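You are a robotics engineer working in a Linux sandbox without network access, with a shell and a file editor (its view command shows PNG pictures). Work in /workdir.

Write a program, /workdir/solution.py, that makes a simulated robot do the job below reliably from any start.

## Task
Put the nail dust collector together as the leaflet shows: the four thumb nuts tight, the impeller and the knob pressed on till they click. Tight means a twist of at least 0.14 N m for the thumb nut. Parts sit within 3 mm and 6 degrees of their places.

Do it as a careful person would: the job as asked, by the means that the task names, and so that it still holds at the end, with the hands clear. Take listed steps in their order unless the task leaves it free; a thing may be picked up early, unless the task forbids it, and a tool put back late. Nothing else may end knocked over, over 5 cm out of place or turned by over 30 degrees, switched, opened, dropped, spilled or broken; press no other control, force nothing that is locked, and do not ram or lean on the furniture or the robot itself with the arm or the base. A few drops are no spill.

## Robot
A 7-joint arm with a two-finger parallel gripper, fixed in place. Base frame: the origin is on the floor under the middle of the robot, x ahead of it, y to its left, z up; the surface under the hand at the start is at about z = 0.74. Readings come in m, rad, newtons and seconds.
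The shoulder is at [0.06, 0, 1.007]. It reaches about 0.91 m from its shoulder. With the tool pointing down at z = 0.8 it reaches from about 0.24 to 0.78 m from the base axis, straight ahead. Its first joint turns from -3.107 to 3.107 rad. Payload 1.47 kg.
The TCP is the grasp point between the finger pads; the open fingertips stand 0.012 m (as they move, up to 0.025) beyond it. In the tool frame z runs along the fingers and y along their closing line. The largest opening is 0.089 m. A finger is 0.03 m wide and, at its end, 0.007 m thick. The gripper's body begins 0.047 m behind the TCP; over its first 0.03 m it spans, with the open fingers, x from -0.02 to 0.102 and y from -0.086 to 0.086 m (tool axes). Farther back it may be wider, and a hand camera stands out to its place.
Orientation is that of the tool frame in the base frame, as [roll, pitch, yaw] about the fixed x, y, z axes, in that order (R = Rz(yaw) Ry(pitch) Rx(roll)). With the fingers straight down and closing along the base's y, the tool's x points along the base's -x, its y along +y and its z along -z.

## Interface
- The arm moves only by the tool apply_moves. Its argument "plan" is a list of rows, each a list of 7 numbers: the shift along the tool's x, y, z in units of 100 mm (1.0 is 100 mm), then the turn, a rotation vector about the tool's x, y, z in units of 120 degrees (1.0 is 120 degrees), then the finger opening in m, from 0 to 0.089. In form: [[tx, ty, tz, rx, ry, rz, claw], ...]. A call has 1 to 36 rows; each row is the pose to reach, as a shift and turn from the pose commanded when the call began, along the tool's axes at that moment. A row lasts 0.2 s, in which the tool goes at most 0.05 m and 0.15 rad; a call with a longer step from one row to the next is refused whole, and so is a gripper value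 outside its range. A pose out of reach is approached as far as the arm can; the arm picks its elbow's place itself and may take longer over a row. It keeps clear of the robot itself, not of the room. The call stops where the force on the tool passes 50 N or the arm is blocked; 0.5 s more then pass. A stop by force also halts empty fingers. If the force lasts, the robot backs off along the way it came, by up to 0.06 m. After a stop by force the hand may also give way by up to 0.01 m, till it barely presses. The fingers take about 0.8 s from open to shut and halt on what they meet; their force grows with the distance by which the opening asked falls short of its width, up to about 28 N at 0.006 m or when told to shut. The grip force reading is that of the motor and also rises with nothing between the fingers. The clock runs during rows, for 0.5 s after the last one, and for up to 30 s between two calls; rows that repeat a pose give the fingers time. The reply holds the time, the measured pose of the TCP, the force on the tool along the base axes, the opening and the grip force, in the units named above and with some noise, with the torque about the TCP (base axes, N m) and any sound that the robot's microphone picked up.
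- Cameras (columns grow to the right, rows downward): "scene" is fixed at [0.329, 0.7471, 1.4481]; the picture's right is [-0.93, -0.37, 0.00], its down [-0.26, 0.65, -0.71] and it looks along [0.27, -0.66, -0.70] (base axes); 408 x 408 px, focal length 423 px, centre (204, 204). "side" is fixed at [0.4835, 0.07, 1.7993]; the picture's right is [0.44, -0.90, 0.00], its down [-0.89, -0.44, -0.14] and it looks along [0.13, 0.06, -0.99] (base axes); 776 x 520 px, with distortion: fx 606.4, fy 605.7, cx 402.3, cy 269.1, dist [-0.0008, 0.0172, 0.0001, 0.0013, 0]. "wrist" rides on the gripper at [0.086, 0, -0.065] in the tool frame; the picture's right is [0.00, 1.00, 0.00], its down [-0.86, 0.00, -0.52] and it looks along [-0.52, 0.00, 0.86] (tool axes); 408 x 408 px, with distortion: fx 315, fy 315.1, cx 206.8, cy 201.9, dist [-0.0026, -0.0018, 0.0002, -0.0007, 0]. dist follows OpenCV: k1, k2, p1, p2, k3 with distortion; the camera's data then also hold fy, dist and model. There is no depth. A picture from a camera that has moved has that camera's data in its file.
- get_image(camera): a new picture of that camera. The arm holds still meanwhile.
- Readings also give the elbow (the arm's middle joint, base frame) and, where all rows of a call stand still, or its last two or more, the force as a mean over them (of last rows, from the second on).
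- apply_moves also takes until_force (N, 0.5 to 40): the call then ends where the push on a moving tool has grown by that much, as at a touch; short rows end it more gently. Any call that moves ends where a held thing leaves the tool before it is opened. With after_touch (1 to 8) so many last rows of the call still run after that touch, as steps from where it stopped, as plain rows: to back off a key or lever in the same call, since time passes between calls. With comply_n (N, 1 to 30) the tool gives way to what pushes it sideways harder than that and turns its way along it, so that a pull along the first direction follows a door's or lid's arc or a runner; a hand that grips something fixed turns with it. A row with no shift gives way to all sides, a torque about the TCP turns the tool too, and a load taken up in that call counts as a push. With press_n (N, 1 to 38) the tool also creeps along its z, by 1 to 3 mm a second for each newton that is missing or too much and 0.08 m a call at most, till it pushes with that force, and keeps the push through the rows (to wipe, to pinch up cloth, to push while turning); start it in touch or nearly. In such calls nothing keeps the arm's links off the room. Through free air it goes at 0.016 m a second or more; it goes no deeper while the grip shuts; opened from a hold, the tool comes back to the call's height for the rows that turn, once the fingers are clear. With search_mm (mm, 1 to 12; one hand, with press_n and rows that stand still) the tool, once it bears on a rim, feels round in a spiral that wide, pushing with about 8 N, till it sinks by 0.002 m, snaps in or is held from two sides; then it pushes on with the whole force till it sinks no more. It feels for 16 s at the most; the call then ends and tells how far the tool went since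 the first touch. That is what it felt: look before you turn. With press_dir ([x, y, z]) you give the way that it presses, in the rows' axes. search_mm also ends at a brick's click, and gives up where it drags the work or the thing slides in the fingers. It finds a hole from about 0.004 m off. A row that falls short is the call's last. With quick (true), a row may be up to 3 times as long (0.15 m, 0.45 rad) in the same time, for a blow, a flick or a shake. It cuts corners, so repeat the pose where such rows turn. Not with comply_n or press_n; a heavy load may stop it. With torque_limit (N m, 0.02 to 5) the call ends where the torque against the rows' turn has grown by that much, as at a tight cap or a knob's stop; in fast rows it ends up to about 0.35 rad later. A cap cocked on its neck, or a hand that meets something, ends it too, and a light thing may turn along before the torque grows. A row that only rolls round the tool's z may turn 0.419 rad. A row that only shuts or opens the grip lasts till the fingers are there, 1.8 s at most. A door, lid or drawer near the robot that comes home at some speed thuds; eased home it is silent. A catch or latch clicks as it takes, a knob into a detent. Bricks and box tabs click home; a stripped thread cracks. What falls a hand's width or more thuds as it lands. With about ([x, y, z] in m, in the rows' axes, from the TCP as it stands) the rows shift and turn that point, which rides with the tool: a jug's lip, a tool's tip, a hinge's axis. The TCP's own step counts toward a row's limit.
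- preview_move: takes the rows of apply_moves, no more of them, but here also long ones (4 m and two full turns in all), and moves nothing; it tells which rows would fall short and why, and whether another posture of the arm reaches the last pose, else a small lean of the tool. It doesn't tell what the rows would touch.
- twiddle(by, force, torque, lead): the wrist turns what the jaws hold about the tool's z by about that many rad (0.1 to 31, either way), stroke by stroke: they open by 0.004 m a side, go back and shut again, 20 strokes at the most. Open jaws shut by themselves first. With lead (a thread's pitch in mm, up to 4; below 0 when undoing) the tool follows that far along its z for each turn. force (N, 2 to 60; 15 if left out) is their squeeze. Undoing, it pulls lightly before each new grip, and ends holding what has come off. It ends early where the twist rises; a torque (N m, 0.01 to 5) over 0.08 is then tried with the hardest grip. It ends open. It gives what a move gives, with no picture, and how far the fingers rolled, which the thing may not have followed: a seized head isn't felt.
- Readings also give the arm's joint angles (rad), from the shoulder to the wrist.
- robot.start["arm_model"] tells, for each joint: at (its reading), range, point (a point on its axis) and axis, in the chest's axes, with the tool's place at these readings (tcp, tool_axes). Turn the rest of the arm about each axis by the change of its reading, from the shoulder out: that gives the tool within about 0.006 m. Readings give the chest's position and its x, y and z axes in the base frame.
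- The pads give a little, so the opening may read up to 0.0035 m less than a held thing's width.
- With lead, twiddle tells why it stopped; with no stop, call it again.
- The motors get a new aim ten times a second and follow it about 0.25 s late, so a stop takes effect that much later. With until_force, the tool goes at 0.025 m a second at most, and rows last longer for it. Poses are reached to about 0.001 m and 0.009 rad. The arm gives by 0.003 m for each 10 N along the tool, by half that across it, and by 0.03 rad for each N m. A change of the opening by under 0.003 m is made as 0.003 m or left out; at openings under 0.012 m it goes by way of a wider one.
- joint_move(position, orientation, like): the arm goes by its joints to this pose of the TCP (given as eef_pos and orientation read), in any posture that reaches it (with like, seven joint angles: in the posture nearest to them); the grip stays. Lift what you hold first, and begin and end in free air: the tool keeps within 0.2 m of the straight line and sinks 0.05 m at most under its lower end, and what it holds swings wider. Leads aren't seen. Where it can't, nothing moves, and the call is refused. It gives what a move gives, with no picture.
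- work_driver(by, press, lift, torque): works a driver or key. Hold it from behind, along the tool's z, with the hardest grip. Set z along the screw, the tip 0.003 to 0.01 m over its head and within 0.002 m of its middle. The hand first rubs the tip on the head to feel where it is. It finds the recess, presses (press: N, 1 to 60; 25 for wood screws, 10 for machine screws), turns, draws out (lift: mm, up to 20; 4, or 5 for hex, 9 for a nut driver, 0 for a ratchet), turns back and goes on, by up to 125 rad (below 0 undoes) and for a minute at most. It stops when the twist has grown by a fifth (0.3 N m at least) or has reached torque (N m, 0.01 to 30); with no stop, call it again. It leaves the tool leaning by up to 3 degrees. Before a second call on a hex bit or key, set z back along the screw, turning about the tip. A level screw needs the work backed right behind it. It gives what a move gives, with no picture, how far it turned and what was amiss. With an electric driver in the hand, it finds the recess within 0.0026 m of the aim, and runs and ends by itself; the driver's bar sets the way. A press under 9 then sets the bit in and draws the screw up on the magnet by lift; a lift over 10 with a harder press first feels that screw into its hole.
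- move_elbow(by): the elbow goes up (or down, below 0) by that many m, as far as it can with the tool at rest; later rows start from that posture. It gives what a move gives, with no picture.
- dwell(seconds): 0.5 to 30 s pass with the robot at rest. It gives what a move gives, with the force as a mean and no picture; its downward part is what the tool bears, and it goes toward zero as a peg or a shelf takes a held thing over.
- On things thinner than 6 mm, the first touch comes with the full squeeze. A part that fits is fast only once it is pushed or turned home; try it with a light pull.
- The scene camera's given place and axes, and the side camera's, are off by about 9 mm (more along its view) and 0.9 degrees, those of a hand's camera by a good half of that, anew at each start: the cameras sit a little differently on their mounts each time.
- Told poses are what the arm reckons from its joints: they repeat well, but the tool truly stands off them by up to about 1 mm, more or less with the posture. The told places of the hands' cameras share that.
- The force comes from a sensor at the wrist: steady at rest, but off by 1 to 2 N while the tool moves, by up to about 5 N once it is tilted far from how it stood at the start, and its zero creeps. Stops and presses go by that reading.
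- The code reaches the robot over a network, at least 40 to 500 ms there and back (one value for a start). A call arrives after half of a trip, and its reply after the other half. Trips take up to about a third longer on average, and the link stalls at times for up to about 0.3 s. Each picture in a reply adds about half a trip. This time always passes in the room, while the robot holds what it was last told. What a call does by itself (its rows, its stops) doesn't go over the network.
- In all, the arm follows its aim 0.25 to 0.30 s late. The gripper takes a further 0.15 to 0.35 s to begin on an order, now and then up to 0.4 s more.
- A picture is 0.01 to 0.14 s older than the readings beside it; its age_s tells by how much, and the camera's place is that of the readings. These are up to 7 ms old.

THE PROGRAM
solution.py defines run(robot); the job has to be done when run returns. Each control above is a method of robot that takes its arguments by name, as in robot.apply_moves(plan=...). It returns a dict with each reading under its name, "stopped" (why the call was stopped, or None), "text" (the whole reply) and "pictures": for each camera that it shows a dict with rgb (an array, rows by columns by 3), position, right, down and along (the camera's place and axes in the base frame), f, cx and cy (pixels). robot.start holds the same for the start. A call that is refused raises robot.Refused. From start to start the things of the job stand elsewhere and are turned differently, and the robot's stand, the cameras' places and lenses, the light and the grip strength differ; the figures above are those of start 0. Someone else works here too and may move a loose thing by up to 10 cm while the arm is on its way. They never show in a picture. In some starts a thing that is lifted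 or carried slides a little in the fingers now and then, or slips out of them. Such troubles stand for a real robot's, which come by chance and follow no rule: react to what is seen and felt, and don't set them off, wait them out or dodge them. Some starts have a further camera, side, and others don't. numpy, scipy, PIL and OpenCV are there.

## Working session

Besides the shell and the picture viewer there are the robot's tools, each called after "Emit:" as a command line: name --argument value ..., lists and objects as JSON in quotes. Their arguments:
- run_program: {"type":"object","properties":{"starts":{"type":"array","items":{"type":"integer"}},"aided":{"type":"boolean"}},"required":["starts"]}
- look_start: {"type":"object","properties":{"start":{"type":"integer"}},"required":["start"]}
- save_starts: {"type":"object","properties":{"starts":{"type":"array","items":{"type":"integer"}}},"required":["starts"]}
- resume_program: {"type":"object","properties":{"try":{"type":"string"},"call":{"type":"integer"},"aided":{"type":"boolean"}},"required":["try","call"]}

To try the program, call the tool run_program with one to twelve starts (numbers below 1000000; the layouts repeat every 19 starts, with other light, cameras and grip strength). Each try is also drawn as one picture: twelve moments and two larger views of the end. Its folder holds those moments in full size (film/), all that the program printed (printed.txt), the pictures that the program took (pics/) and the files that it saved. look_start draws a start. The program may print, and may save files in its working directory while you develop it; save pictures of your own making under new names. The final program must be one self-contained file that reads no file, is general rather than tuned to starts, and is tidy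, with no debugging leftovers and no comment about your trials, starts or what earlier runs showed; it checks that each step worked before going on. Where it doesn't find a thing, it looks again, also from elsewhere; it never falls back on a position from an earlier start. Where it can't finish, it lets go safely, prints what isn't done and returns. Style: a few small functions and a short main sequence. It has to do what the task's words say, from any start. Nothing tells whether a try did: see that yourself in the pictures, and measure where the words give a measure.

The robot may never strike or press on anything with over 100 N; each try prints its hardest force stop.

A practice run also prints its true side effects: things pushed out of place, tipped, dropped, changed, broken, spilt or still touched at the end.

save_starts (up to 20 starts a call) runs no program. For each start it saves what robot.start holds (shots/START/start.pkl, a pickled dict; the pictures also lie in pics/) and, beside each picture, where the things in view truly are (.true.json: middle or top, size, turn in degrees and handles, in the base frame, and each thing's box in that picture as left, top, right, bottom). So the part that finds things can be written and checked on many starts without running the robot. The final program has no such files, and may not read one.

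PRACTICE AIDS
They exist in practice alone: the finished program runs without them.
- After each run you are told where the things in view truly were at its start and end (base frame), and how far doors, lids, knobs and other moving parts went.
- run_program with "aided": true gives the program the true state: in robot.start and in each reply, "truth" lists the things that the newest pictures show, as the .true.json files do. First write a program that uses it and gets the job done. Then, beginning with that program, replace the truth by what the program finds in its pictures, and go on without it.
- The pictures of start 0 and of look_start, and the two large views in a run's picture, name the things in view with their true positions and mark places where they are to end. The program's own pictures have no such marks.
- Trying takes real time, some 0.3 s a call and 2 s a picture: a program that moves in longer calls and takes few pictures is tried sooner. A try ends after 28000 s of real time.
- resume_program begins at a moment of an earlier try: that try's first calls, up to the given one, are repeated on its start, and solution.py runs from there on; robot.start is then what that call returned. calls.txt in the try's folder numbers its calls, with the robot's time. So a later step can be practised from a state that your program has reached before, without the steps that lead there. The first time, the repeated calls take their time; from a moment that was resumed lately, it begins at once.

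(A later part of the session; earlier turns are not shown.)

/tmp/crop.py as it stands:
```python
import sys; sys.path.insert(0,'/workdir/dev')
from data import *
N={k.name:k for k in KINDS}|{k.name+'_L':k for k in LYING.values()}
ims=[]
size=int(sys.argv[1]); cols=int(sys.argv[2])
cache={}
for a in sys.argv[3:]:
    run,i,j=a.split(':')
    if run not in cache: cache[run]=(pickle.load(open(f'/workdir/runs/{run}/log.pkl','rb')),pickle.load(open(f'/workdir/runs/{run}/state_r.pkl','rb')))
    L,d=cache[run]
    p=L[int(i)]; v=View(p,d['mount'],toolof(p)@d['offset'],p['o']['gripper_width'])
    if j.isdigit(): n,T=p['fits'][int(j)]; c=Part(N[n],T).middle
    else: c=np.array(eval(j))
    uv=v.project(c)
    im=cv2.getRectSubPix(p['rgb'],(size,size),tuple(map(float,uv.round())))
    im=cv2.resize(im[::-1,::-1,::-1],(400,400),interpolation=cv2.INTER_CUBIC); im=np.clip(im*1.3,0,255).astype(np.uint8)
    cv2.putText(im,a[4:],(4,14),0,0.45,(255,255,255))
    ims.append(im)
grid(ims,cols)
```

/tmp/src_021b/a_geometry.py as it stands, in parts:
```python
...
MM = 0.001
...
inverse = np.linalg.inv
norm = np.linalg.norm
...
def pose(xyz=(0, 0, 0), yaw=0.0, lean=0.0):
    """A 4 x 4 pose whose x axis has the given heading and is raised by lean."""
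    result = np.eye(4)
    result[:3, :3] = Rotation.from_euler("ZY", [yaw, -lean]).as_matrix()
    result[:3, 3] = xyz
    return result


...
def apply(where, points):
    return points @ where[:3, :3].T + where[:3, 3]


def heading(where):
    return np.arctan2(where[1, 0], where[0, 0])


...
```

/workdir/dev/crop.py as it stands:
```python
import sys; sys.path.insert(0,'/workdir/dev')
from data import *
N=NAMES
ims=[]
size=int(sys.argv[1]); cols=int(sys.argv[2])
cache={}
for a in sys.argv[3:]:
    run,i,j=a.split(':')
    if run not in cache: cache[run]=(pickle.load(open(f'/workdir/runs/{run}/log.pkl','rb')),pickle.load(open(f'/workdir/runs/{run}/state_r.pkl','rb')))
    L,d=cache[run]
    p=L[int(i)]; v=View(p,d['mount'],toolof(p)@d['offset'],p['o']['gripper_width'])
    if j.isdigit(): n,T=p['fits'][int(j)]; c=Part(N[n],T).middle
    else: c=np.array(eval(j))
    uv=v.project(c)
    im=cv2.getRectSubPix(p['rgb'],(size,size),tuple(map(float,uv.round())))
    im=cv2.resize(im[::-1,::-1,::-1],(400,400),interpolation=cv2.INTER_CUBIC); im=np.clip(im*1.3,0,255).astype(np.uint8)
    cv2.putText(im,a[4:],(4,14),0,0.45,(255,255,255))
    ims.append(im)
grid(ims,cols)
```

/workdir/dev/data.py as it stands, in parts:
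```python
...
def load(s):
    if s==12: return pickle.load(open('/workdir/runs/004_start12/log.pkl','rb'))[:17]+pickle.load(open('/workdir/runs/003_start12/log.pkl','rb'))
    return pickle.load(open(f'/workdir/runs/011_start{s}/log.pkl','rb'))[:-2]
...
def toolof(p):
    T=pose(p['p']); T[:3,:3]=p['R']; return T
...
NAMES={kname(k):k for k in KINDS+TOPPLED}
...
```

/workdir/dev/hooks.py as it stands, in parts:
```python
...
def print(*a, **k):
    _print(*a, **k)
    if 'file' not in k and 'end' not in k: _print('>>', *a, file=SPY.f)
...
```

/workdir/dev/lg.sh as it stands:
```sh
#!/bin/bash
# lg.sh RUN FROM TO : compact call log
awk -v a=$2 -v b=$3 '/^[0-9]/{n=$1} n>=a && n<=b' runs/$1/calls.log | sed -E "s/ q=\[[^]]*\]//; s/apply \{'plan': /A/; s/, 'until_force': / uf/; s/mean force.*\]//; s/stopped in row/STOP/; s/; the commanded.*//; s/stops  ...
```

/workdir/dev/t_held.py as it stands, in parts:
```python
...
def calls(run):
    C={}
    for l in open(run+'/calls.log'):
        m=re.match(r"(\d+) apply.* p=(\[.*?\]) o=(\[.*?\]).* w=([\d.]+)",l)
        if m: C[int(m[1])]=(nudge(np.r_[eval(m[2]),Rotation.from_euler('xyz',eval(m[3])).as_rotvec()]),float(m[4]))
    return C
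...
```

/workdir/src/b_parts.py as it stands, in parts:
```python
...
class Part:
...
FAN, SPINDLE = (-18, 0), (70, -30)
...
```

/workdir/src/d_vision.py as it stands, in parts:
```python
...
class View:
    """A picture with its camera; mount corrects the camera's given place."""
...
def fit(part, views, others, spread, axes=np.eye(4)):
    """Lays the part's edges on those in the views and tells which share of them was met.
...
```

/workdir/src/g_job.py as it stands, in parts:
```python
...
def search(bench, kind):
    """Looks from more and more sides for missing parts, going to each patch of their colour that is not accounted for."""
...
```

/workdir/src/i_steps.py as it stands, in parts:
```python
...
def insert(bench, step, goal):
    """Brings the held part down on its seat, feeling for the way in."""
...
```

View /workdir/runs/023_start123/film.png

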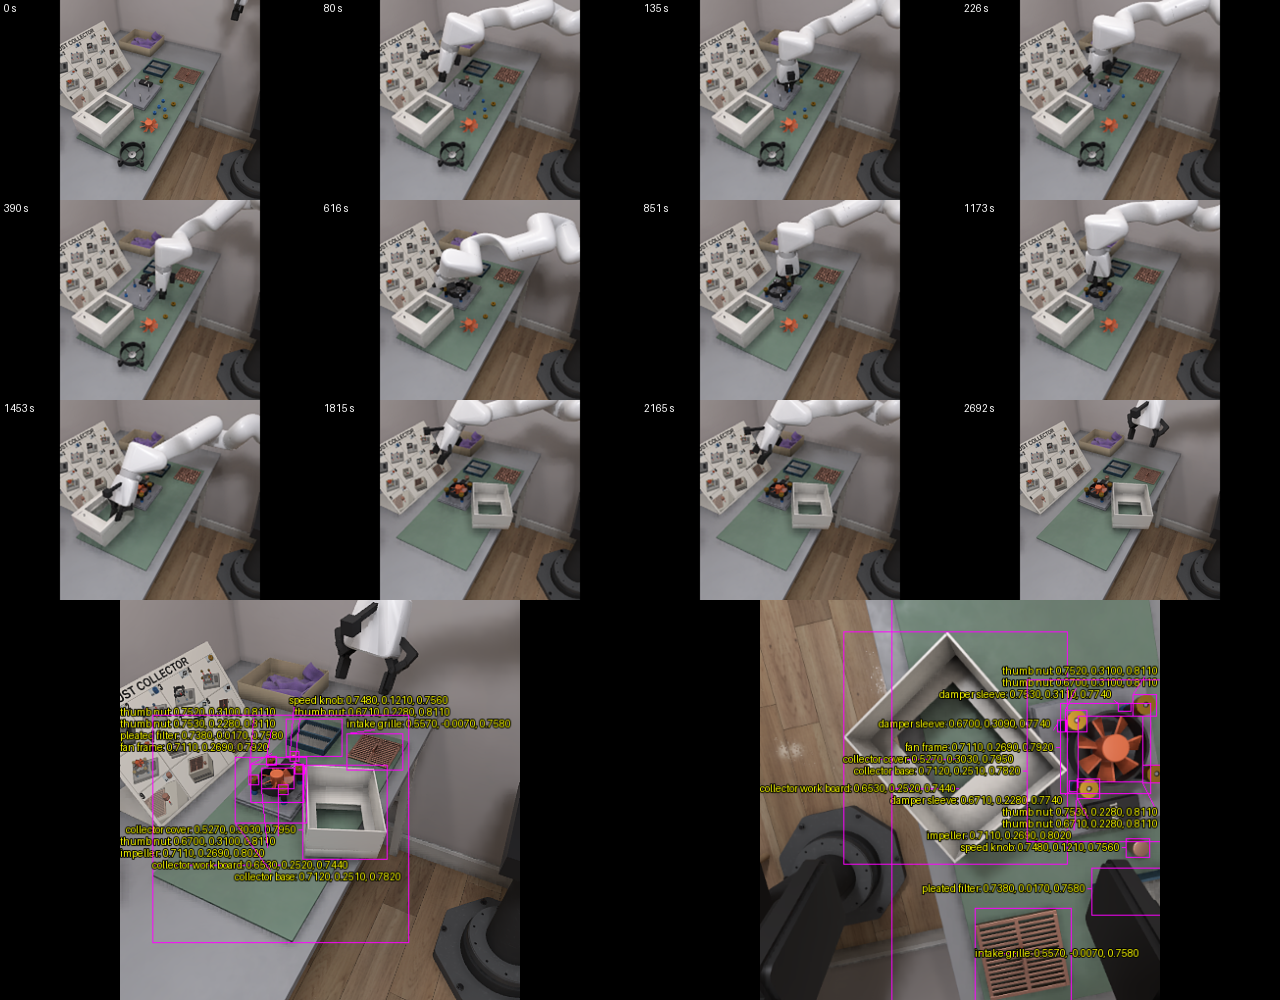

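```bash
cd /workdir; dev/lg.sh 023_start123 388 398 200; echo; dev/lg.sh 023_start126 316 345 200 | grep -v PIC | head -32
```

```text
388 A11 t=1442.7 p=[0.672,0.4947,0.8906] o=[-3.133,-0.677,1.45] F=[0.9,0.3,0.8] w=0.0889 
389 PIC 78
   fit#78 cover 0.94 d=[0.0,0.5,0.2] r=[-0.0,-0.1,0.1] at=[0.7439,0.4909,0.7977] truth[0.746,0.49,0.799] y83.0 t0
390 A1 t=1445.3 p=[0.6719,0.4946,0.8908] o=[-3.135,-0.677,1.45] F=[1.2,0.5,0.4] w=0.0274 
391 A16 uf5 t=1449.5 p=[0.6725,0.4947,0.8448] o=[-3.133,-0.677,1.45] F=[1.4,0.6,0.5] w=0.0274 
392 A1 t=1451.0 p=[0.6727,0.4946,0.8452] o=[-3.135,-0.677,1.45] F=[1.5,0.2,-0.1] w=0.0179 
393 A4 uf7 t=1452.9 p=[0.6721,0.4941,0.8571] o=[-3.135,-0.674,1.45] F=[1.1,0.7,-2.5] w=0.0179 
394 A23 t=1458.4 p=[0.6079,0.5292,0.9247] o=[-3.142,-0.684,0.005] F=[1.2,0.7,-2.6] w=0.0179 
395 A12 uf5 t=1461.8 p=[0.6074,0.5281,0.8697] o=[-3.142,-0.684,0.005] F=[0.9,1.0,-2.6] w=0.0179 
396 A25 uf4 t=1466.8 p=[0.6076,0.5287,0.845] o=[3.138,-0.682,-0.002] F=[0.3,0.5,-0.9] w=0.0179 STOP 21
397 A1 t=1468.3 p=[0.6082,0.5281,0.8451] o=[3.138,-0.682,-0.002] F=[0.5,0.8,-0.3] w=0.027 
398 A8 t=1470.8 p=[0.608,0.5284,0.8805] o=[3.138,-0.682,-0.002] F=[0.7,0.7,-0.2] w=0.027 

317 A15 t=1149.5 p=[0.6447,0.2791,0.8913] o=[3.142,0.004,-0.072] F=[-0.1,0.8,1.2] w=0.0888 
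   fit#54 cover 0.86 d=[-0.0,-0.7,0.2] r=[0.2,-0.2,-0.1] at=[0.649,0.3481,0.7983] truth[0.649,0.349,0.799] y-94.0 t0
319 A1 t=1151.5 p=[0.6448,0.279,0.8913] o=[3.142,0.004,-0.072] F=[0.3,0.9,1.1] w=0.06 
320 A18 uf5 t=1155.8 p=[0.6449,0.2804,0.8372] o=[3.142,0.005,-0.072] F=[0.1,0.8,1.1] w=0.06 
321 A1 t=1157.7 p=[0.6449,0.2801,0.8376] o=[3.142,0.004,-0.072] F=[-0.3,0.8,3.1] w=0.0513 
322 A4 uf7 t=1159.3 p=[0.6454,0.2796,0.8487] o=[3.142,0.002,-0.072] F=[0.3,0.8,-1.9] w=0.0513 
323 A21 t=1161.8 p=[0.6466,0.2475,0.9186] o=[-3.14,0.002,-0.061] F=[0.0,1.0,1.4] w=0.0 STOP 9: the held thing left the tool
>> Setback: the arm was stopped: STOP 9: the held thing left the tool
324 A3 t=1163.1 p=[0.6466,0.2475,0.9186] o=[-3.142,0.002,-0.061] F=[0.2,0.8,1.2] w=0.0 
325 A17 t=1167.3 p=[0.4496,0.1509,1.03] o=[3.141,-0.001,0.365] F=[0.1,0.8,1.2] w=0.0 
326 A27 t=1174.5 p=[0.5511,-0.1609,1.0886] o=[3.14,-0.438,-0.314] F=[0.0,0.9,1.4] w=0.0888 
328 A21 t=1179.8 p=[0.5492,0.0982,1.0896] o=[-3.14,-0.435,0.192] F=[0.0,1.0,1.1] w=0.0888 
330 A19 t=1184.6 p=[0.5495,0.3764,1.09] o=[3.14,-0.435,0.655] F=[-0.2,1.1,1.2] w=0.0888 
332 A24 t=1192.1 p=[0.6458,0.0385,0.9823] o=[-3.14,-0.21,-0.76] F=[0.2,0.7,1.4] w=0.0888 
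334 A23 t=1197.7 p=[0.6184,0.1755,0.9833] o=[3.14,-0.209,1.127] F=[0.1,1.1,1.0] w=0.0888 
   inspect#59 cover at [0.611,0.103,0.759] -> None 19s
336 A25 t=1222.6 p=[0.5507,-0.1612,1.0894] o=[-3.138,-0.435,-0.316] F=[0.1,0.8,1.5] w=0.0888 
338 A21 t=1227.9 p=[0.5493,0.0983,1.0894] o=[-3.141,-0.435,0.194] F=[0.0,0.8,1.6] w=0.0888 
340 A19 t=1232.8 p=[0.5496,0.3762,1.0889] o=[3.14,-0.437,0.652] F=[-0.1,1.1,1.2] w=0.0888 
342 A17 t=1241.5 p=[0.7134,0.2715,0.9712] o=[-3.138,-0.209,-0.442] F=[0.2,0.7,1.3] w=0.0888 
344 A23 t=1247.2 p=[0.6453,0.3925,0.9718] o=[-3.141,-0.211,1.422] F=[0.0,0.7,1.1] w=0.0888 
   inspect#64 cover at [0.661,0.322,0.747] -> cover [0.6597,0.3191,0.7977] y-103 t0 truth[0.66,0.32,0.799] y-103.0 t0 23s
```

```bash
cd /workdir; dev/lg.sh 023_start123 399 408 200; echo; grep -h -B0 "held thing left" runs/0[12]*/calls.log | grep -v Setback | sed -E "s/ q=\[[^]]*\]//; s/ F=.*w=/ w=/; s/: the held.*//; s/apply \{'plan': /A/" | cut -c1-150 | tail -30
```

```text
399 A10 t=1474.2 p=[0.6142,0.386,0.8899] o=[-3.14,0.004,0.003] F=[0.5,0.9,0.0] w=0.0889 
400 PIC 79
   fit#79 cover 0.89 d=[-2.2,-0.1,0.4] r=[-0.1,0.4,-0.3] at=[0.6103,0.4574,0.7981] truth[0.613,0.458,0.799] y0.0 t0
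401 A1 t=1477.2 p=[0.6145,0.3865,0.89] o=[-3.14,0.002,0.003] F=[0.7,1.1,0.0] w=0.027 
402 A17 uf5 t=1481.5 p=[0.6124,0.3868,0.8399] o=[-3.14,0.002,-0.005] F=[0.5,1.0,0.2] w=0.027 
403 A1 t=1483.2 p=[0.6127,0.3869,0.8399] o=[-3.141,0.007,-0.005] F=[0.9,0.7,-0.1] w=0.0179 
404 A4 uf7 t=1485.1 p=[0.6127,0.3871,0.8535] o=[-3.135,0.003,-0.004] F=[0.1,0.7,1.3] w=0.0179 
405 A24 t=1490.2 p=[0.6385,0.2559,0.9199] o=[3.14,-0.007,-1.485] F=[0.6,0.3,-0.7] w=0.0 STOP 22: the held thing left the tool
>> Setback: the arm was stopped: STOP 22: the held thing left the tool
406 A3 t=1491.7 p=[0.6389,0.2559,0.9199] o=[3.14,-0.007,-1.482] F=[1.1,0.8,0.3] w=0.0 
407 A29 t=1498.5 p=[0.4516,0.1512,1.0296] o=[3.138,-0.002,0.365] F=[0.8,0.8,0.2] w=0.0 
408 A18 t=1504.1 p=[0.6478,-0.0175,1.0898] o=[3.14,-0.435,-0.03] F=[0.1,1.0,-0.1] w=0.0889 

--
96 A24} t=332.7 p=[0.5328, 0.2401, 0.8908] o=[3.136, -0.311, -1.042] w=0.0 stopped in row 8
--
478 A27} t=1750.2 p=[0.5615, -0.0602, 0.848] o=[3.138, -0.003, -0.202] w=0.0 stopped in row 6
--
49 A30} t=155.1 p=[0.7611, 0.1789, 0.8925] o=[-3.141, -0.174, 0.007] w=0.0 stopped in row 30
--
51 A25} t=184.5 p=[0.4356, 0.2886, 0.8942] o=[3.141, -0.023, 1.079] w=0.0 heard: thud / stopped in row 11
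--
297 A20} t=1149.9 p=[0.5978, 0.2888, 0.9035] o=[-3.136, -0.002, 1.064] w=0.0 heard: thud / stopped in row 12
--
397 A25} t=1425.8 p=[0.7625, -0.1264, 0.809] o=[-3.14, -0.18, -0.014] w=0.0 stopped in row 1
--
455 A18} t=1607.5 p=[0.5705, 0.0956, 0.906] o=[-3.14, -0.003, 0.918] w=0.0 heard: thud / stopped in row 11
--
93 A15} t=296.6 p=[0.6021, 0.2158, 0.8669] o=[-3.14, 0.0, 0.26] w=0.0 stopped in row 7
--
405 A24} t=1490.2 p=[0.6385, 0.2559, 0.9199] o=[3.14, -0.007, -1.485] w=0.0 stopped in row 22
--
323 A21} t=1161.8 p=[0.6466, 0.2475, 0.9186] o=[-3.14, 0.002, -0.061] w=0.0 stopped in row 9
--
142 A16} t=456.5 p=[0.6765, 0.1311, 0.8913] o=[3.14, -0.001, 0.26] w=0.0 stopped in row 16
--
357 A27} t=1252.4 p=[0.5728, -0.1101, 0.8594] o=[-3.14, -0.003, 1.183] w=0.0 stopped in row 5
--
387 A27} t=1342.2 p=[0.5728, -0.1106, 0.8562] o=[3.138, 0.0, 1.204] w=0.0 stopped in row 5
--
346 A27} t=1194.5 p=[0.732, -0.0604, 0.8636] o=[3.14, 0.002, -1.614] w=0.0 stopped in row 6
--
46 A21} t=142.0 p=[0.6713, 0.1295, 0.8927] o=[3.14, -0.001, -0.719] w=0.0 heard: thud / stopped in row 19
```

```bash
cd /workdir; cat > dev/slips.py <<'EOF'
import sys,re,pickle,glob,numpy as np
for d in sorted(glob.glob('/workdir/runs/0*')):
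    try: lines=open(d+'/calls.log').read().split('\n')
    except: continue
    if len(sys.argv)>1 and not any(a in d for a in sys.argv[1:]): continue
    idx=[i for i,l in enumerate(lines) if 'held thing left' in l and l[:1].isdigit()]
    if not idx: continue
    L=pickle.load(open(d+'/log.pkl','rb'))
    for i in idx:
        pics=[int(l.split()[2]) for l in lines[:i] if ' PIC ' in l][-1]
        grips=[l for l in lines[:i] if re.match(r"\d+ apply \{'plan': 1\}",l)][-1]
        t0=float(re.search(r't=([\d.]+)',grips)[1]); t1=float(re.search(r't=([\d.]+)',lines[i])[1]); p=eval(re.search(r'p=(\[.*?\])',lines[i])[1]); p0=eval(re.search(r'p=(\[.*?\])',grips)[1])
        T0=L[pics]['truth'] or []
        if not T0: continue
        held=min((t for t in T0 if 'board' not in t['name'] and 'base' not in t['name']),key=lambda t:np.linalg.norm(np.subtract(t['centre'],p0)[:2]) if 'fits' not in L[pics] else np.linalg.norm(np.subtract(t['centre'][:2],L[pics]['fits'][0][1][:2,3])))
        before={tuple(t['centre']) for q in L[:pics+1] for t in q['truth'] or [] if t['name']==held['name']}-{tuple(held['centre'])}
        after=[t for q in L[pics+1:pics+6] for t in q['truth'] or [] if t['name']==held['name'] and all(np.linalg.norm(np.subtract(t['centre'],b))>.004 for b in before) ] or [t for q in L[pics+1:pics+6] for t in q['truth'] or [] if t['name']==held['name'] and held['name'] not in('damper sleeve','thumb nut')]
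        a=after[0] if after else None
        print(d[14:],held['name'].split()[-1],f'dt={t1-t0:.1f} z={p[2]:.3f} rise={(p[2]-p0[2])*1000:.0f} moved={np.linalg.norm(np.subtract(p,p0)[:2])*1000:.0f}', a and f"-> {a['centre']} tilt{a['tilt']} off={np.linalg.norm(np.subtract(a['centre'],p)[:2])*1000:.0f}")
EOF
python dev/slips.py 2>&1 | head -50
```

```text
017_start10 sleeve dt=2.4 z=0.894 rise=119 moved=8 -> [0.525, 0.168, 0.754] tilt0 off=11
017_start5 sleeve dt=1.5 z=0.836 rise=60 moved=1 -> [0.588, 0.282, 0.754] tilt0 off=6
018_start10 sleeve dt=4.2 z=0.894 rise=119 moved=151 -> [0.684, 0.21, 0.754] tilt180 off=74
018_start5 impeller dt=1.7 z=0.854 rise=66 moved=1 -> [0.547, 0.416, 0.761] tilt0 off=2
019_start0 sleeve dt=5.2 z=0.892 rise=114 moved=152 -> [0.714, 0.158, 0.774] tilt0 off=24
019_start0 nut dt=1.8 z=0.853 rise=78 moved=0 -> [0.549, 0.068, 0.754] tilt180 off=34
019_start10 sleeve dt=3.4 z=0.893 rise=118 moved=91 -> [0.602, 0.071, 0.774] tilt180 off=27
019_start10 cover dt=1.5 z=0.904 rise=64 moved=0 -> [0.661, 0.423, 0.799] tilt0 off=72
019_start10 cover dt=1.6 z=0.914 rise=75 moved=0 -> [0.663, 0.41, 0.799] tilt0 off=71
019_start10 filter dt=1.3 z=0.841 rise=61 moved=0 -> [0.688, -0.134, 0.758] tilt0 off=1
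019_start10 knob dt=2.7 z=0.905 rise=130 moved=16 -> [0.422, -0.107, 0.748] tilt180 off=149
019_start3 sleeve dt=4.6 z=0.892 rise=115 moved=161 -> [0.625, 0.3, 0.754] tilt0 off=44
020_start3 nut dt=2.6 z=0.891 rise=113 moved=0 -> [0.532, 0.243, 0.754] tilt0 off=3
020_start3 grille dt=2.0 z=0.848 rise=69 moved=0 -> [0.562, -0.06, 0.758] tilt0 off=1
020_start5 sleeve dt=6.7 z=0.892 rise=116 moved=174 -> [0.699, 0.174, 0.776] tilt90 off=62
021_start8 nut dt=2.7 z=0.894 rise=117 moved=3 -> [0.432, 0.287, 0.754] tilt0 off=4
023_start120 impeller dt=4.9 z=0.903 rise=114 moved=48 -> [0.572, 0.31, 0.761] tilt0 off=33
023_start120 filter dt=2.8 z=0.809 rise=25 moved=1 -> [0.762, -0.126, 0.758] tilt0 off=1
023_start120 knob dt=4.6 z=0.906 rise=130 moved=23 -> [0.628, 0.212, 0.76] tilt88 off=130
023_start123 sleeve dt=3.7 z=0.867 rise=94 moved=0 -> [0.604, 0.215, 0.754] tilt0 off=2
023_start123 cover dt=7.0 z=0.920 rise=80 moved=134 -> [0.527, 0.303, 0.795] tilt173 off=121
023_start126 cover dt=4.1 z=0.919 rise=81 moved=33 -> [0.66, 0.32, 0.799] tilt0 off=74
023_start127 nut dt=5.2 z=0.891 rise=117 moved=122 -> [0.677, 0.131, 0.817] tilt0 off=1
023_start127 grille dt=2.8 z=0.859 rise=79 moved=0 -> [0.575, -0.109, 0.758] tilt0 off=2
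023_start127 grille dt=2.7 z=0.856 rise=77 moved=1 -> [0.575, -0.109, 0.758] tilt0 off=3
023_start129 filter dt=3.0 z=0.864 rise=82 moved=1 -> [0.732, -0.06, 0.758] tilt0 off=0
023_start131 sleeve dt=6.2 z=0.893 rise=117 moved=87 -> [0.663, 0.13, 0.774] tilt0 off=8
```

```bash
cd /workdir; dev/lg.sh 023_start123 60 68 200; echo; dev/lg.sh 023_start125 16 23 200; echo;  dev/lg.sh 023_start125 61 72 200
```

```text
60 A15 t=184.3 p=[0.5541,0.2986,0.8896] o=[3.136,-0.002,0.522] F=[0.0,0.3,-0.5] w=0.0885 
61 PIC 19
   fit#19 sleev 0.91 d=[0.1,-0.2,0.0] r=[0.0,0.0,0.0] at=[0.5529,0.2969,0.7525] truth[0.555,0.297,0.754] y-3.0 t0
62 A1 t=186.9 p=[0.5539,0.2985,0.8896] o=[3.138,-0.002,0.522] F=[-0.1,0.6,-0.7] w=0.0243 
63 A27 uf5 t=193.2 p=[0.5541,0.2985,0.7726] o=[3.138,0.0,0.522] F=[0.1,0.6,0.0] w=0.0243 
64 A1 t=194.7 p=[0.554,0.2985,0.7726] o=[3.138,-0.002,0.522] F=[-0.3,0.7,0.2] w=0.0 
>> Setback: the sleeve was not gripped.
65 A3 t=196.3 p=[0.554,0.2985,0.7726] o=[3.138,-0.002,0.522] F=[-0.2,0.7,0.1] w=0.0 
66 A31 t=203.4 p=[0.4521,0.1504,1.0308] o=[-3.14,-0.002,0.367] F=[-0.3,0.9,0.0] w=0.0 
67 A18 t=208.9 p=[0.6481,-0.0171,1.0891] o=[-3.14,-0.431,-0.028] F=[-0.2,0.2,-0.3] w=0.0889 
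68 PIC 20

16 A33 t=63.1 p=[0.4854,0.3338,0.8959] o=[-3.14,-0.173,1.373] F=[0.0,0.0,0.2] w=0.0888 
17 A6 t=64.9 p=[0.4848,0.3391,0.8936] o=[3.141,-0.173,1.574] F=[-0.2,-0.1,0.1] w=0.0888 
18 PIC 7
   fit#7 sleev 0.90 d=[0.1,0.1,0.0] r=[0.0,0.0,0.0] at=[0.487,0.3369,0.7544] truth[0.488,0.337,0.754] y-90.0 t0
19 A1 t=67.5 p=[0.4851,0.3388,0.8936] o=[-3.141,-0.173,1.573] F=[-0.2,0.0,0.2] w=0.0244 
20 A27 uf5 t=73.5 p=[0.4863,0.3388,0.7775] o=[-3.141,-0.173,1.573] F=[0.0,0.1,0.0] w=0.0244 
21 A1 t=74.7 p=[0.4863,0.3389,0.7776] o=[-3.141,-0.173,1.573] F=[0.0,0.1,-0.1] w=0.0 
>> Setback: the sleeve was not gripped.
22 A3 t=76.0 p=[0.4863,0.3389,0.7776] o=[-3.141,-0.173,1.573] F=[0.1,0.2,0.0] w=0.0 
23 A36 t=83.8 p=[0.4506,0.1524,1.0291] o=[-3.142,-0.005,0.379] F=[0.0,0.0,0.1] w=0.0 

61 A13 t=201.0 p=[0.4876,0.2471,0.8932] o=[-3.138,0.002,0.524] F=[0.0,0.2,0.3] w=0.0888 
62 PIC 22
   fit#22 sleev 0.94 d=[0.3,0.2,0.0] r=[0.0,0.0,0.0] at=[0.4872,0.2468,0.7543] truth[0.488,0.247,0.754] y-90.0 t0
63 A1 t=202.8 p=[0.4877,0.2472,0.893] o=[-3.138,0.003,0.524] F=[-0.2,0.2,0.2] w=0.0253 
64 A27 uf5 t=208.8 p=[0.4881,0.249,0.7751] o=[-3.138,0.003,0.524] F=[0.3,0.0,0.3] w=0.0253 
65 A1 t=210.2 p=[0.4882,0.249,0.775] o=[-3.138,0.003,0.524] F=[0.1,-0.1,0.2] w=0.0152 
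66 A4 uf7 t=211.6 p=[0.4881,0.2489,0.7871] o=[-3.138,0.002,0.524] F=[0.1,-0.1,0.0] w=0.0152 
67 A21 t=216.4 p=[0.5736,0.2302,0.8929] o=[3.14,0.0,1.57] F=[0.4,0.0,0.3] w=0.0152 
68 PIC 23
   fit#23 sleev 0.30 d=[0.1,0.3,-0.1] r=[0.0,-0.0,-0.0] at=[0.5744,0.2284,0.8721] truth[0.574,0.229,0.872] y-30.0 t1
   fit#23 sleev 0.23 d=[0.0,0.2,-0.2] r=[0.0,-0.0,-0.0] at=[0.5745,0.2284,0.8719] truth[0.574,0.229,0.872] y-30.0 t1
   fit#23 sleev 0.23 d=[0.0,0.2,-0.2] r=[0.0,-0.0,-0.0] at=[0.5745,0.2284,0.8719] truth[0.574,0.229,0.872] y-30.0 t1
>> Setback: the sleeve has shifted in the fingers.
69 A3 t=217.9 p=[0.5735,0.2302,0.8931] o=[3.14,0.002,1.569] F=[0.3,0.1,0.3] w=0.0152 
70 A17 t=223.8 p=[0.6149,0.1036,0.8932] o=[-3.14,-0.002,0.265] F=[0.4,0.1,0.0] w=0.0152 
71 A19 uf5 t=228.2 p=[0.6137,0.1046,0.7996] o=[-3.141,0.0,0.265] F=[0.2,0.0,0.2] w=0.0152 
72 A25 uf4 t=232.7 p=[0.6138,0.1042,0.7751] o=[-3.141,0.0,0.265] F=[0.1,0.1,0.8] w=0.0152 STOP 20
```

```bash
cd /workdir; rm -f v/a.png; python dev/crop.py 130 3 023_start125:23:0 023_start125:9:0 023_start124:8:0 2>&1 | tail -3; grep -h "fit#" runs/023_*/calls.log | awk '{k=$2; s=($3=="f"||$3=="")?$4:$3; if (s+0==0) s=$4; print k, s}' | sort | awk '{a[$1]=a[$1]" "$2} END{for(k in a){n=split(a[k],v," "); print k,n,v[1],v[2],v[3],v[4],v[5],v[6],v[7],v[8],"..",v[int(n*.1)],v[int(n*.25)],v[int(n/2)]}}'; dev/lg.sh 023_start126 396 428 170 | grep -v PIC
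```

```text
    if j.isdigit(): n,T=p['fits'][int(j)]; c=Part(N[n],T).middle
                        ~^^^^^^^^
KeyError: 'fits'
fan 172 0.63 0.63 0.64 0.65 0.67 0.67 0.67 0.68 .. 0.71 0.83 0.87
base 840 0.22 0.26 0.29 0.31 0.33 0.34 0.34 0.34 .. 0.78 0.82 0.87
thumb 449 0.09 0.68 0.68 0.71 0.71 0.76 0.78 0.79 .. 0.89 0.93 0.95
filte 90 0.57 0.77 0.82 0.85 0.86 0.86 0.86 0.87 .. 0.89 0.91 0.93
knob 117 0.77 0.79 0.81 0.83 0.83 0.83 0.83 0.84 .. 0.84 0.88 0.92
sleev 416 0.23 0.23 0.30 0.42 0.51 0.51 0.60 0.60 .. 0.82 0.88 0.91
impel 103 0.25 0.79 0.86 0.88 0.88 0.88 0.93 0.93 .. 0.93 1.00 1.00
grill 90 0.79 0.80 0.80 0.80 0.81 0.82 0.82 0.83 .. 0.83 0.85 0.89
cover 315 0.49 0.53 0.54 0.55 0.56 0.56 0.56 0.57 .. 0.68 0.75 0.84
396 A3 uf5 t=1400.3 p=[0.5821,0.0328,0.8992] o=[3.138,0.0,0.009] F=[0.0,0.9,1.1] w=0.0252 
   fit#79 knob 0.93 d=[-0.2,0.1,0.2] r=[0.0,0.0,0.0] at=[0.5812,0.0324,0.8802] truth[0.581,0.033,0.881] y71.0 t0
   fit#79 knob 0.93 d=[-0.1,0.1,0.3] r=[0.0,0.0,0.0] at=[0.5812,0.0324,0.8803] truth[0.581,0.033,0.881] y71.0 t0
   fit#79 knob 0.93 d=[-0.1,0.1,0.3] r=[0.0,0.0,0.0] at=[0.5812,0.0324,0.8803] truth[0.581,0.033,0.881] y71.0 t0
   fit#79 cover 0.83 d=[0.8,-0.1,-0.3] r=[0.0,0.0,-0.0] at=[0.6113,0.1028,0.8097] truth[0.611,0.104,0.811] y-89.0 t0
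   fit#79 cover 1.00 d=[-1.5,-0.1,-0.3] r=[0.0,0.0,-0.1] at=[0.609,0.1028,0.8097] truth[0.611,0.104,0.811] y-89.0 t0
398 A22 uf3 t=1403.8 p=[0.582,0.033,0.8882] o=[3.138,0.001,0.018] F=[0.3,0.9,1.6] w=0.0252 STOP 12
   fit#80 knob 0.93 d=[0.0,0.1,-0.0] r=[-0.0,0.0,-0.0] at=[0.5811,0.0327,0.8692] truth[0.581,0.033,0.87] y71.0 t0
   fit#80 knob 0.93 d=[0.0,0.1,-0.1] r=[-0.0,0.0,-0.0] at=[0.581,0.0327,0.8692] truth[0.581,0.033,0.87] y71.0 t0
   fit#80 knob 0.93 d=[0.0,0.1,-0.1] r=[-0.0,0.0,-0.0] at=[0.581,0.0327,0.8692] truth[0.581,0.033,0.87] y71.0 t0
   fit#80 cover 0.90 d=[0.5,0.3,-0.4] r=[0.0,0.0,0.0] at=[0.6095,0.1031,0.8096] truth[0.611,0.104,0.811] y-89.0 t0
   fit#80 cover 0.96 d=[-0.7,0.3,-0.3] r=[0.0,0.0,-0.1] at=[0.6083,0.1031,0.8097] truth[0.611,0.104,0.811] y-89.0 t0
400 A3 t=1405.6 p=[0.5814,0.0329,0.8991] o=[3.138,0.001,0.018] F=[0.1,0.7,1.1] w=0.0252 
401 A2 uf5 t=1406.7 p=[0.5814,0.0327,0.8992] o=[-3.136,0.005,0.009] F=[-0.1,0.8,1.0] w=0.0252 
   fit#81 knob 0.95 d=[0.0,-0.0,-0.2] r=[0.0,0.0,0.0] at=[0.5804,0.0326,0.88] truth[0.58,0.033,0.881] y71.0 t0
   fit#81 knob 0.98 d=[-0.1,-0.0,-0.3] r=[0.0,0.0,0.0] at=[0.5803,0.0326,0.8799] truth[0.58,0.033,0.881] y71.0 t0
   fit#81 knob 0.98 d=[-0.1,-0.0,-0.3] r=[0.0,0.0,0.0] at=[0.5803,0.0326,0.8799] truth[0.58,0.033,0.881] y71.0 t0
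   fit#81 cover 1.00 d=[-0.1,-0.2,-0.5] r=[0.0,0.0,-0.0] at=[0.6094,0.1029,0.8094] truth[0.611,0.104,0.811] y-89.0 t0
   fit#81 cover 0.73 d=[1.8,-0.1,-0.5] r=[0.0,0.0,-0.1] at=[0.6113,0.1029,0.8095] truth[0.611,0.104,0.811] y-89.0 t0
403 A22 uf3 t=1410.1 p=[0.5814,0.0328,0.8886] o=[-3.136,0.005,0.009] F=[0.3,0.8,1.9] w=0.0252 STOP 11
404 A21 uf3 t=1413.2 p=[0.5826,0.0331,0.8875] o=[3.138,0.002,0.009] F=[0.8,0.7,1.6] w=0.0252 STOP 12
405 A22 uf3 t=1416.0 p=[0.5811,0.0329,0.8885] o=[3.138,0.004,0.018] F=[0.8,1.0,1.7] w=0.0252 STOP 11
406 A21 uf3 t=1419.0 p=[0.5813,0.0331,0.8885] o=[-3.136,0.002,0.009] F=[0.8,0.1,1.3] w=0.0252 STOP 11
407 A21 uf3 t=1421.5 p=[0.5791,0.0334,0.8894] o=[3.138,0.0,0.018] F=[-0.2,0.6,1.8] w=0.0249 STOP 9
408 A20 uf3 t=1424.2 p=[0.5822,0.032,0.8879] o=[-3.14,0.009,0.01] F=[1.3,1.0,1.3] w=0.0249 STOP 10
409 A21 uf3 t=1427.2 p=[0.5814,0.0322,0.888] o=[-3.138,0.004,0.01] F=[0.8,1.0,1.5] w=0.0249 STOP 11
   fit#82 knob 0.90 d=[0.1,0.1,-0.0] r=[0.0,0.0,-0.0] at=[0.5805,0.0321,0.8688] truth[0.58,0.033,0.87] y71.0 t1
   fit#82 knob 0.88 d=[0.1,0.1,-0.0] r=[0.0,0.0,-0.0] at=[0.5805,0.0321,0.8688] truth[0.58,0.033,0.87] y71.0 t1
   fit#82 knob 0.88 d=[0.1,0.1,-0.0] r=[0.0,0.0,-0.0] at=[0.5805,0.0321,0.8688] truth[0.58,0.033,0.87] y71.0 t1
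   fit#82 cover 0.83 d=[0.1,-0.0,-0.4] r=[0.0,0.0,-0.0] at=[0.6095,0.1029,0.8095] truth[0.611,0.103,0.811] y-89.0 t0
   fit#82 cover 0.81 d=[0.3,-0.0,-0.5] r=[0.0,0.0,-0.0] at=[0.6097,0.1029,0.8095] truth[0.611,0.103,0.811] y-89.0 t0
411 A3 t=1429.0 p=[0.581,0.0319,0.8996] o=[-3.138,0.004,0.01] F=[0.1,0.6,1.1] w=0.0249 
412 A2 uf5 t=1430.1 p=[0.5805,0.0329,0.8994] o=[3.138,0.0,0.011] F=[0.0,0.9,1.0] w=0.0249 
   fit#83 knob 0.90 d=[-0.1,-0.1,0.1] r=[0.0,0.0,0.0] at=[0.5795,0.0325,0.8803] truth[0.579,0.033,0.881] y71.0 t1
   fit#83 knob 0.90 d=[-0.1,-0.1,0.2] r=[0.0,0.0,0.0] at=[0.5796,0.0325,0.8804] truth[0.579,0.033,0.881] y71.0 t1
   fit#83 knob 0.90 d=[-0.1,-0.1,0.2] r=[0.0,0.0,0.0] at=[0.5796,0.0325,0.8804] truth[0.579,0.033,0.881] y71.0 t1
   fit#83 cover 1.00 d=[-0.5,-0.2,-0.4] r=[0.0,0.0,-0.0] at=[0.609,0.1027,0.8096] truth[0.611,0.103,0.811] y-89.0 t0
   fit#83 cover 0.77 d=[1.5,-0.2,-0.3] r=[0.0,0.0,-0.0] at=[0.611,0.1027,0.8096] truth[0.611,0.103,0.811] y-89.0 t0
414 A21 uf3 t=1433.7 p=[0.5813,0.033,0.888] o=[3.138,0.0,0.011] F=[0.5,0.8,1.6] w=0.0249 STOP 11
415 A21 uf3 t=1436.8 p=[0.5816,0.0326,0.8879] o=[-3.136,0.004,0.009] F=[0.6,0.9,1.7] w=0.0249 STOP 12
416 A21 uf3 t=1439.5 p=[0.5813,0.0335,0.8881] o=[3.138,0.001,0.017] F=[0.4,0.9,1.5] w=0.0249 STOP 10
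417 A22 uf3 t=1442.5 p=[0.5809,0.033,0.8884] o=[3.138,0.003,0.011] F=[0.6,0.7,1.9] w=0.0249 STOP 12
418 A21 uf3 t=1445.0 p=[0.5792,0.0327,0.8894] o=[-3.138,0.005,0.009] F=[-0.1,0.8,1.5] w=0.0249 STOP 9
419 A21 uf3 t=1447.8 p=[0.5813,0.0326,0.8884] o=[-3.138,0.005,0.009] F=[0.5,0.9,1.6] w=0.0249 STOP 10
420 A22 uf3 t=1450.3 p=[0.5803,0.0314,0.8894] o=[3.138,0.002,0.018] F=[-0.3,0.9,1.5] w=0.0249 STOP 9
421 A20 uf3 t=1454.5 p=[0.5829,0.033,0.881] o=[3.138,0.004,0.009] F=[0.0,0.7,1.8] w=0.0249 STOP 18
422 A1 t=1455.8 p=[0.5829,0.033,0.881] o=[3.138,0.004,0.009] F=[0.0,0.7,1.0] w=0.0339 
423 A8 t=1458.2 p=[0.583,0.0331,0.9157] o=[3.138,0.004,0.009] F=[-0.1,0.8,1.0] w=0.0339 
   fit#84 cover 0.82 d=[0.9,0.2,-0.3] r=[0.0,0.0,0.0] at=[0.6099,0.1029,0.8097] truth[0.611,0.103,0.811] y-89.0 t0
   fit#84 cover 0.85 d=[1.1,0.2,-0.2] r=[0.0,0.0,-0.0] at=[0.6101,0.1029,0.8097] truth[0.611,0.103,0.811] y-89.0 t0
   fit#84 knob 0.95 d=[-0.3,-0.2,1.1] r=[0.0,0.0,0.0] at=[0.5824,0.0327,0.863] truth[0.582,0.033,0.863] y71.0 t0
425 A1 t=1460.3 p=[0.5829,0.0331,0.9157] o=[3.138,0.004,0.009] F=[-0.1,0.7,1.0] w=0.0 
426 A3 t=1461.7 p=[0.5808,0.0332,0.9049] o=[-3.14,-0.005,0.065] F=[-0.1,0.8,1.2] w=0.0 
427 A1 uf5 t=1462.7 p=[0.5807,0.0332,0.9018] o=[-3.14,-0.005,0.063] F=[0.0,0.8,1.2] w=0.0 
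428 A13 uf3 t=1465.5 p=[0.5812,0.0332,0.8949] o=[-3.142,-0.004,0.063] F=[-0.1,0.9,1.8] w=0.0 STOP 11
```

View /workdir/v/a.png

```text
The path /workdir/v/a.png does not exist. Please provide a valid path.
```

```bash
cd /workdir; cat dev/fits.py; rm -f v/a.png; python dev/fits.py 023_start126 "[79]" 2 2 2>&1 | tail -3
```

```text
import sys; sys.path.insert(0,'/workdir/dev')
from data import *
run=sys.argv[1]; L=pickle.load(open(run+'/log.pkl','rb')); N=NAMES
st=sorted(glob.glob(run+'/state_*.pkl')) or [sys.argv[5]]
M=pickle.load(open(st[0],'rb'))['mount']
sc=float(sys.argv[4]) if len(sys.argv)>4 else 1.8
ims=[]
for i in eval(sys.argv[2]):
    F=L[i].get('fits',[]); F=[f for j,f in enumerate(F) if not any(g[0]==f[0] for g in F[j+1:])]
    im=overlay(mkview(L[i],M),[Part(N[n],T) for n,T in F],sc); cv2.putText(im,f"{i} {L[i]['name']}",(3,im.shape[0]-5),0,.5,(0,255,255)); ims.append(im)
grid(ims,int(sys.argv[3]))
    run=sys.argv[1]; L=pickle.load(open(run+'/log.pkl','rb')); N=NAMES
                                   ~~~~^^^^^^^^^^^^^^^^^^^^^
FileNotFoundError: [Errno 2] No such file or directory: '023_start126/log.pkl'
```

```bash
cd /workdir; rm -f v/a.png; python dev/fits.py runs/023_start126 "[79]" 1 1.5 2>&1 | tail -3; cp v/a.png /tmp/p1.png; python dev/fits.py runs/023_start125 "[23]" 1 1.5; python -c "
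import cv2,numpy as np; cv2.imwrite('v/a.png',np.hstack([cv2.imread('/tmp/p1.png'),cv2.imread('v/a.png')]))"
```

```text
(no output)
```

View /workdir/v/a.png

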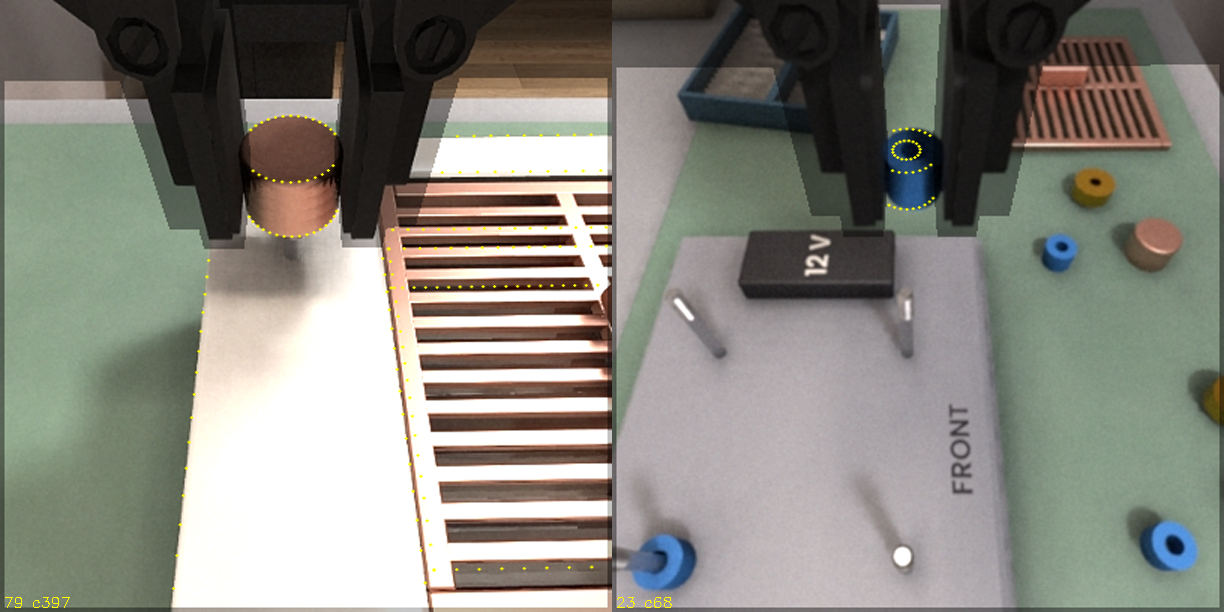

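```bash
cd /workdir; cat > dev/t_off.py <<'EOF'
import sys; sys.path.insert(0,'/workdir/dev')
from data import *
for d in sorted(glob.glob(f'/workdir/runs/{sys.argv[1]}')):
    L=pickle.load(open(d+'/log.pkl','rb')); st=pickle.load(open(d+'/state_r.pkl','rb')); res=[]
    for p in L:
        w=p['o']['gripper_width']
        if 'fits' in p and p['fits'][0][0] in ('sleeve','thumb nut','knob') and .01<w<.026:
            tool=toolof(p)@st['offset']; v=View(p,st['mount'],tool,w); n,T=p['fits'][0]; part=Part(NAMES[n],T)
            if abs(apply(inverse(tool),part.middle)[2]-.02)>.012: continue
            s=fit(part,[v],[],(.6,1.5,.4,0,0,0),pose(yaw=heading(tool))); res.append((round(apply(inverse(tool),part.middle)[1]*1000,1),round(s,2)))
    r=np.array(res); print(d[-8:],(st['offset'][:2,3]*1000).round(2),'y',np.percentile(r[:,0],[0,25,50,75,100]).round(1),'s',r[:,1].min())
EOF
python dev/t_off.py '023_*'
```

```text
start120 [ 0.25 -0.31] y [0.2 0.8 1.1 1.3 1.6] s 0.85
start121 [-0.38 -0.69] y [-0.4 -0.2 -0.1  0.1  0.5] s 0.82
start122 [1.08 0.48] y [-0.8  0.2  0.4  0.5  1.2] s 0.8
start123 [-1.81  0.24] y [-1.  -0.7 -0.6 -0.2  1. ] s 0.81
start124 [ 0.   -1.14] y [-0.1  0.1  0.4  0.4  0.7] s 0.88
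start125 [-1.2   1.07] y [-2.4 -1.5 -1.  -0.8 -0.3] s 0.79
start126 [-0.6   0.86] y [-1.7 -1.2 -0.8 -0.6  0.7] s 0.88
start127 [-0.08  1.41] y [-0.8 -0.4 -0.1  0.   0.3] s 0.92
start128 [0.91 0.05] y [-0.5  0.8  0.8  1.1  1.3] s 0.76
start129 [-0.44  1.06] y [-0.6  0.   0.   0.1  0.7] s 0.85
start130 [0.97 0.89] y [-0.7  0.2  0.3  0.4  0.7] s 0.86
start131 [0.21 1.16] y [-1.  -0.3  0.   0.1  0.4] s 0.83
```

```bash
cd /workdir; cat > dev/t_knob.py <<'EOF'
import sys; sys.path.insert(0,'/workdir/dev')
from data import *
for d in sorted(glob.glob(f'/workdir/runs/{sys.argv[1]}')):
    try: S={k:pickle.load(open(d+f'/state_{k}.pkl','rb')) for k in (9,10,11,12,13)}
    except: continue
    L=pickle.load(open(d+'/log.pkl','rb')); knob=dict(S[13]['built'])['knob'][:3,3]
    sp=lambda T:((apply(T,np.r_[SPINDLE,94]*MM)-knob)[:2]*1000).round(1).tolist()
    P=[p for p in L if 'fits' in p and p['fits'][0][0]=='knob' and len(p['fits'])>3]
    print(d[-3:],'base',sp(dict(S[9]['built'])['base']),*[sp(dict(S[k]['built'])['cover']) for k in (10,11,12)],'|',*[sp(T) for p in P[:2] for n,T in p['fits'] if n=='cover'],len(P))
EOF
python dev/t_knob.py '023_*' | sed 's/, /,/g'
```

```text
121 base [-0.9,0.2] [-0.2,0.3] [-0.2,0.3] [-0.1,0.1] | [-0.1,0.4] [0.1,0.4] [0.0,0.1] [-2.6,0.1] 4
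122 base [-0.7,-0.1] [-1.4,-0.5] [-0.9,-0.7] [-0.7,-0.6] | [-0.3,-0.5] [-0.3,-0.5] [-0.1,-0.4] [-0.1,-0.4] 4
124 base [0.0,-0.3] [-0.9,0.2] [0.8,0.2] [0.8,-0.0] | [0.7,-0.2] [-0.1,-0.3] [-0.3,-0.2] [-0.3,-0.1] 2
125 base [1.2,0.1] [0.1,-0.3] [-0.2,0.2] [-0.4,-0.0] | [-0.4,-0.3] [-0.5,-0.3] [-0.7,-0.1] [1.1,-0.1] 2
126 base [-0.2,-0.3] [-0.9,0.1] [-0.5,0.2] [-0.9,0.2] | [-0.9,-0.2] [-0.9,-0.2] [-0.1,-0.3] [-2.5,-0.3] 6
127 base [-1.0,-0.1] [-0.2,0.1] [-0.5,0.0] [-0.3,-0.1] | [-0.6,0.0] [-0.6,0.1] [0.1,-0.0] [0.3,-0.1] 2
128 base [-1.5,-0.3] [-0.1,0.1] [-0.6,0.0] [-1.0,-0.2] | [-0.3,-0.3] [-0.1,-0.3] [-0.3,-0.3] [-0.3,-0.3] 4
129 base [-1.0,-0.7] [-0.5,-0.2] [-0.5,0.1] [-0.4,0.1] | [0.0,-0.1] [-1.0,-0.1] [-0.3,0.1] [-0.3,0.1] 2
130 base [-1.5,-0.5] [-0.5,-0.4] [-0.7,-0.7] [-1.0,-0.3] | [-0.6,-0.2] [-0.6,-0.2] [1.0,0.4] [-0.6,-0.2] 4
131 base [0.8,-0.3] [0.3,0.2] [0.8,-0.1] [0.8,0.2] | [-0.1,-0.3] [-0.2,-0.3] [-0.7,-0.2] [-0.8,-0.2] 2
```

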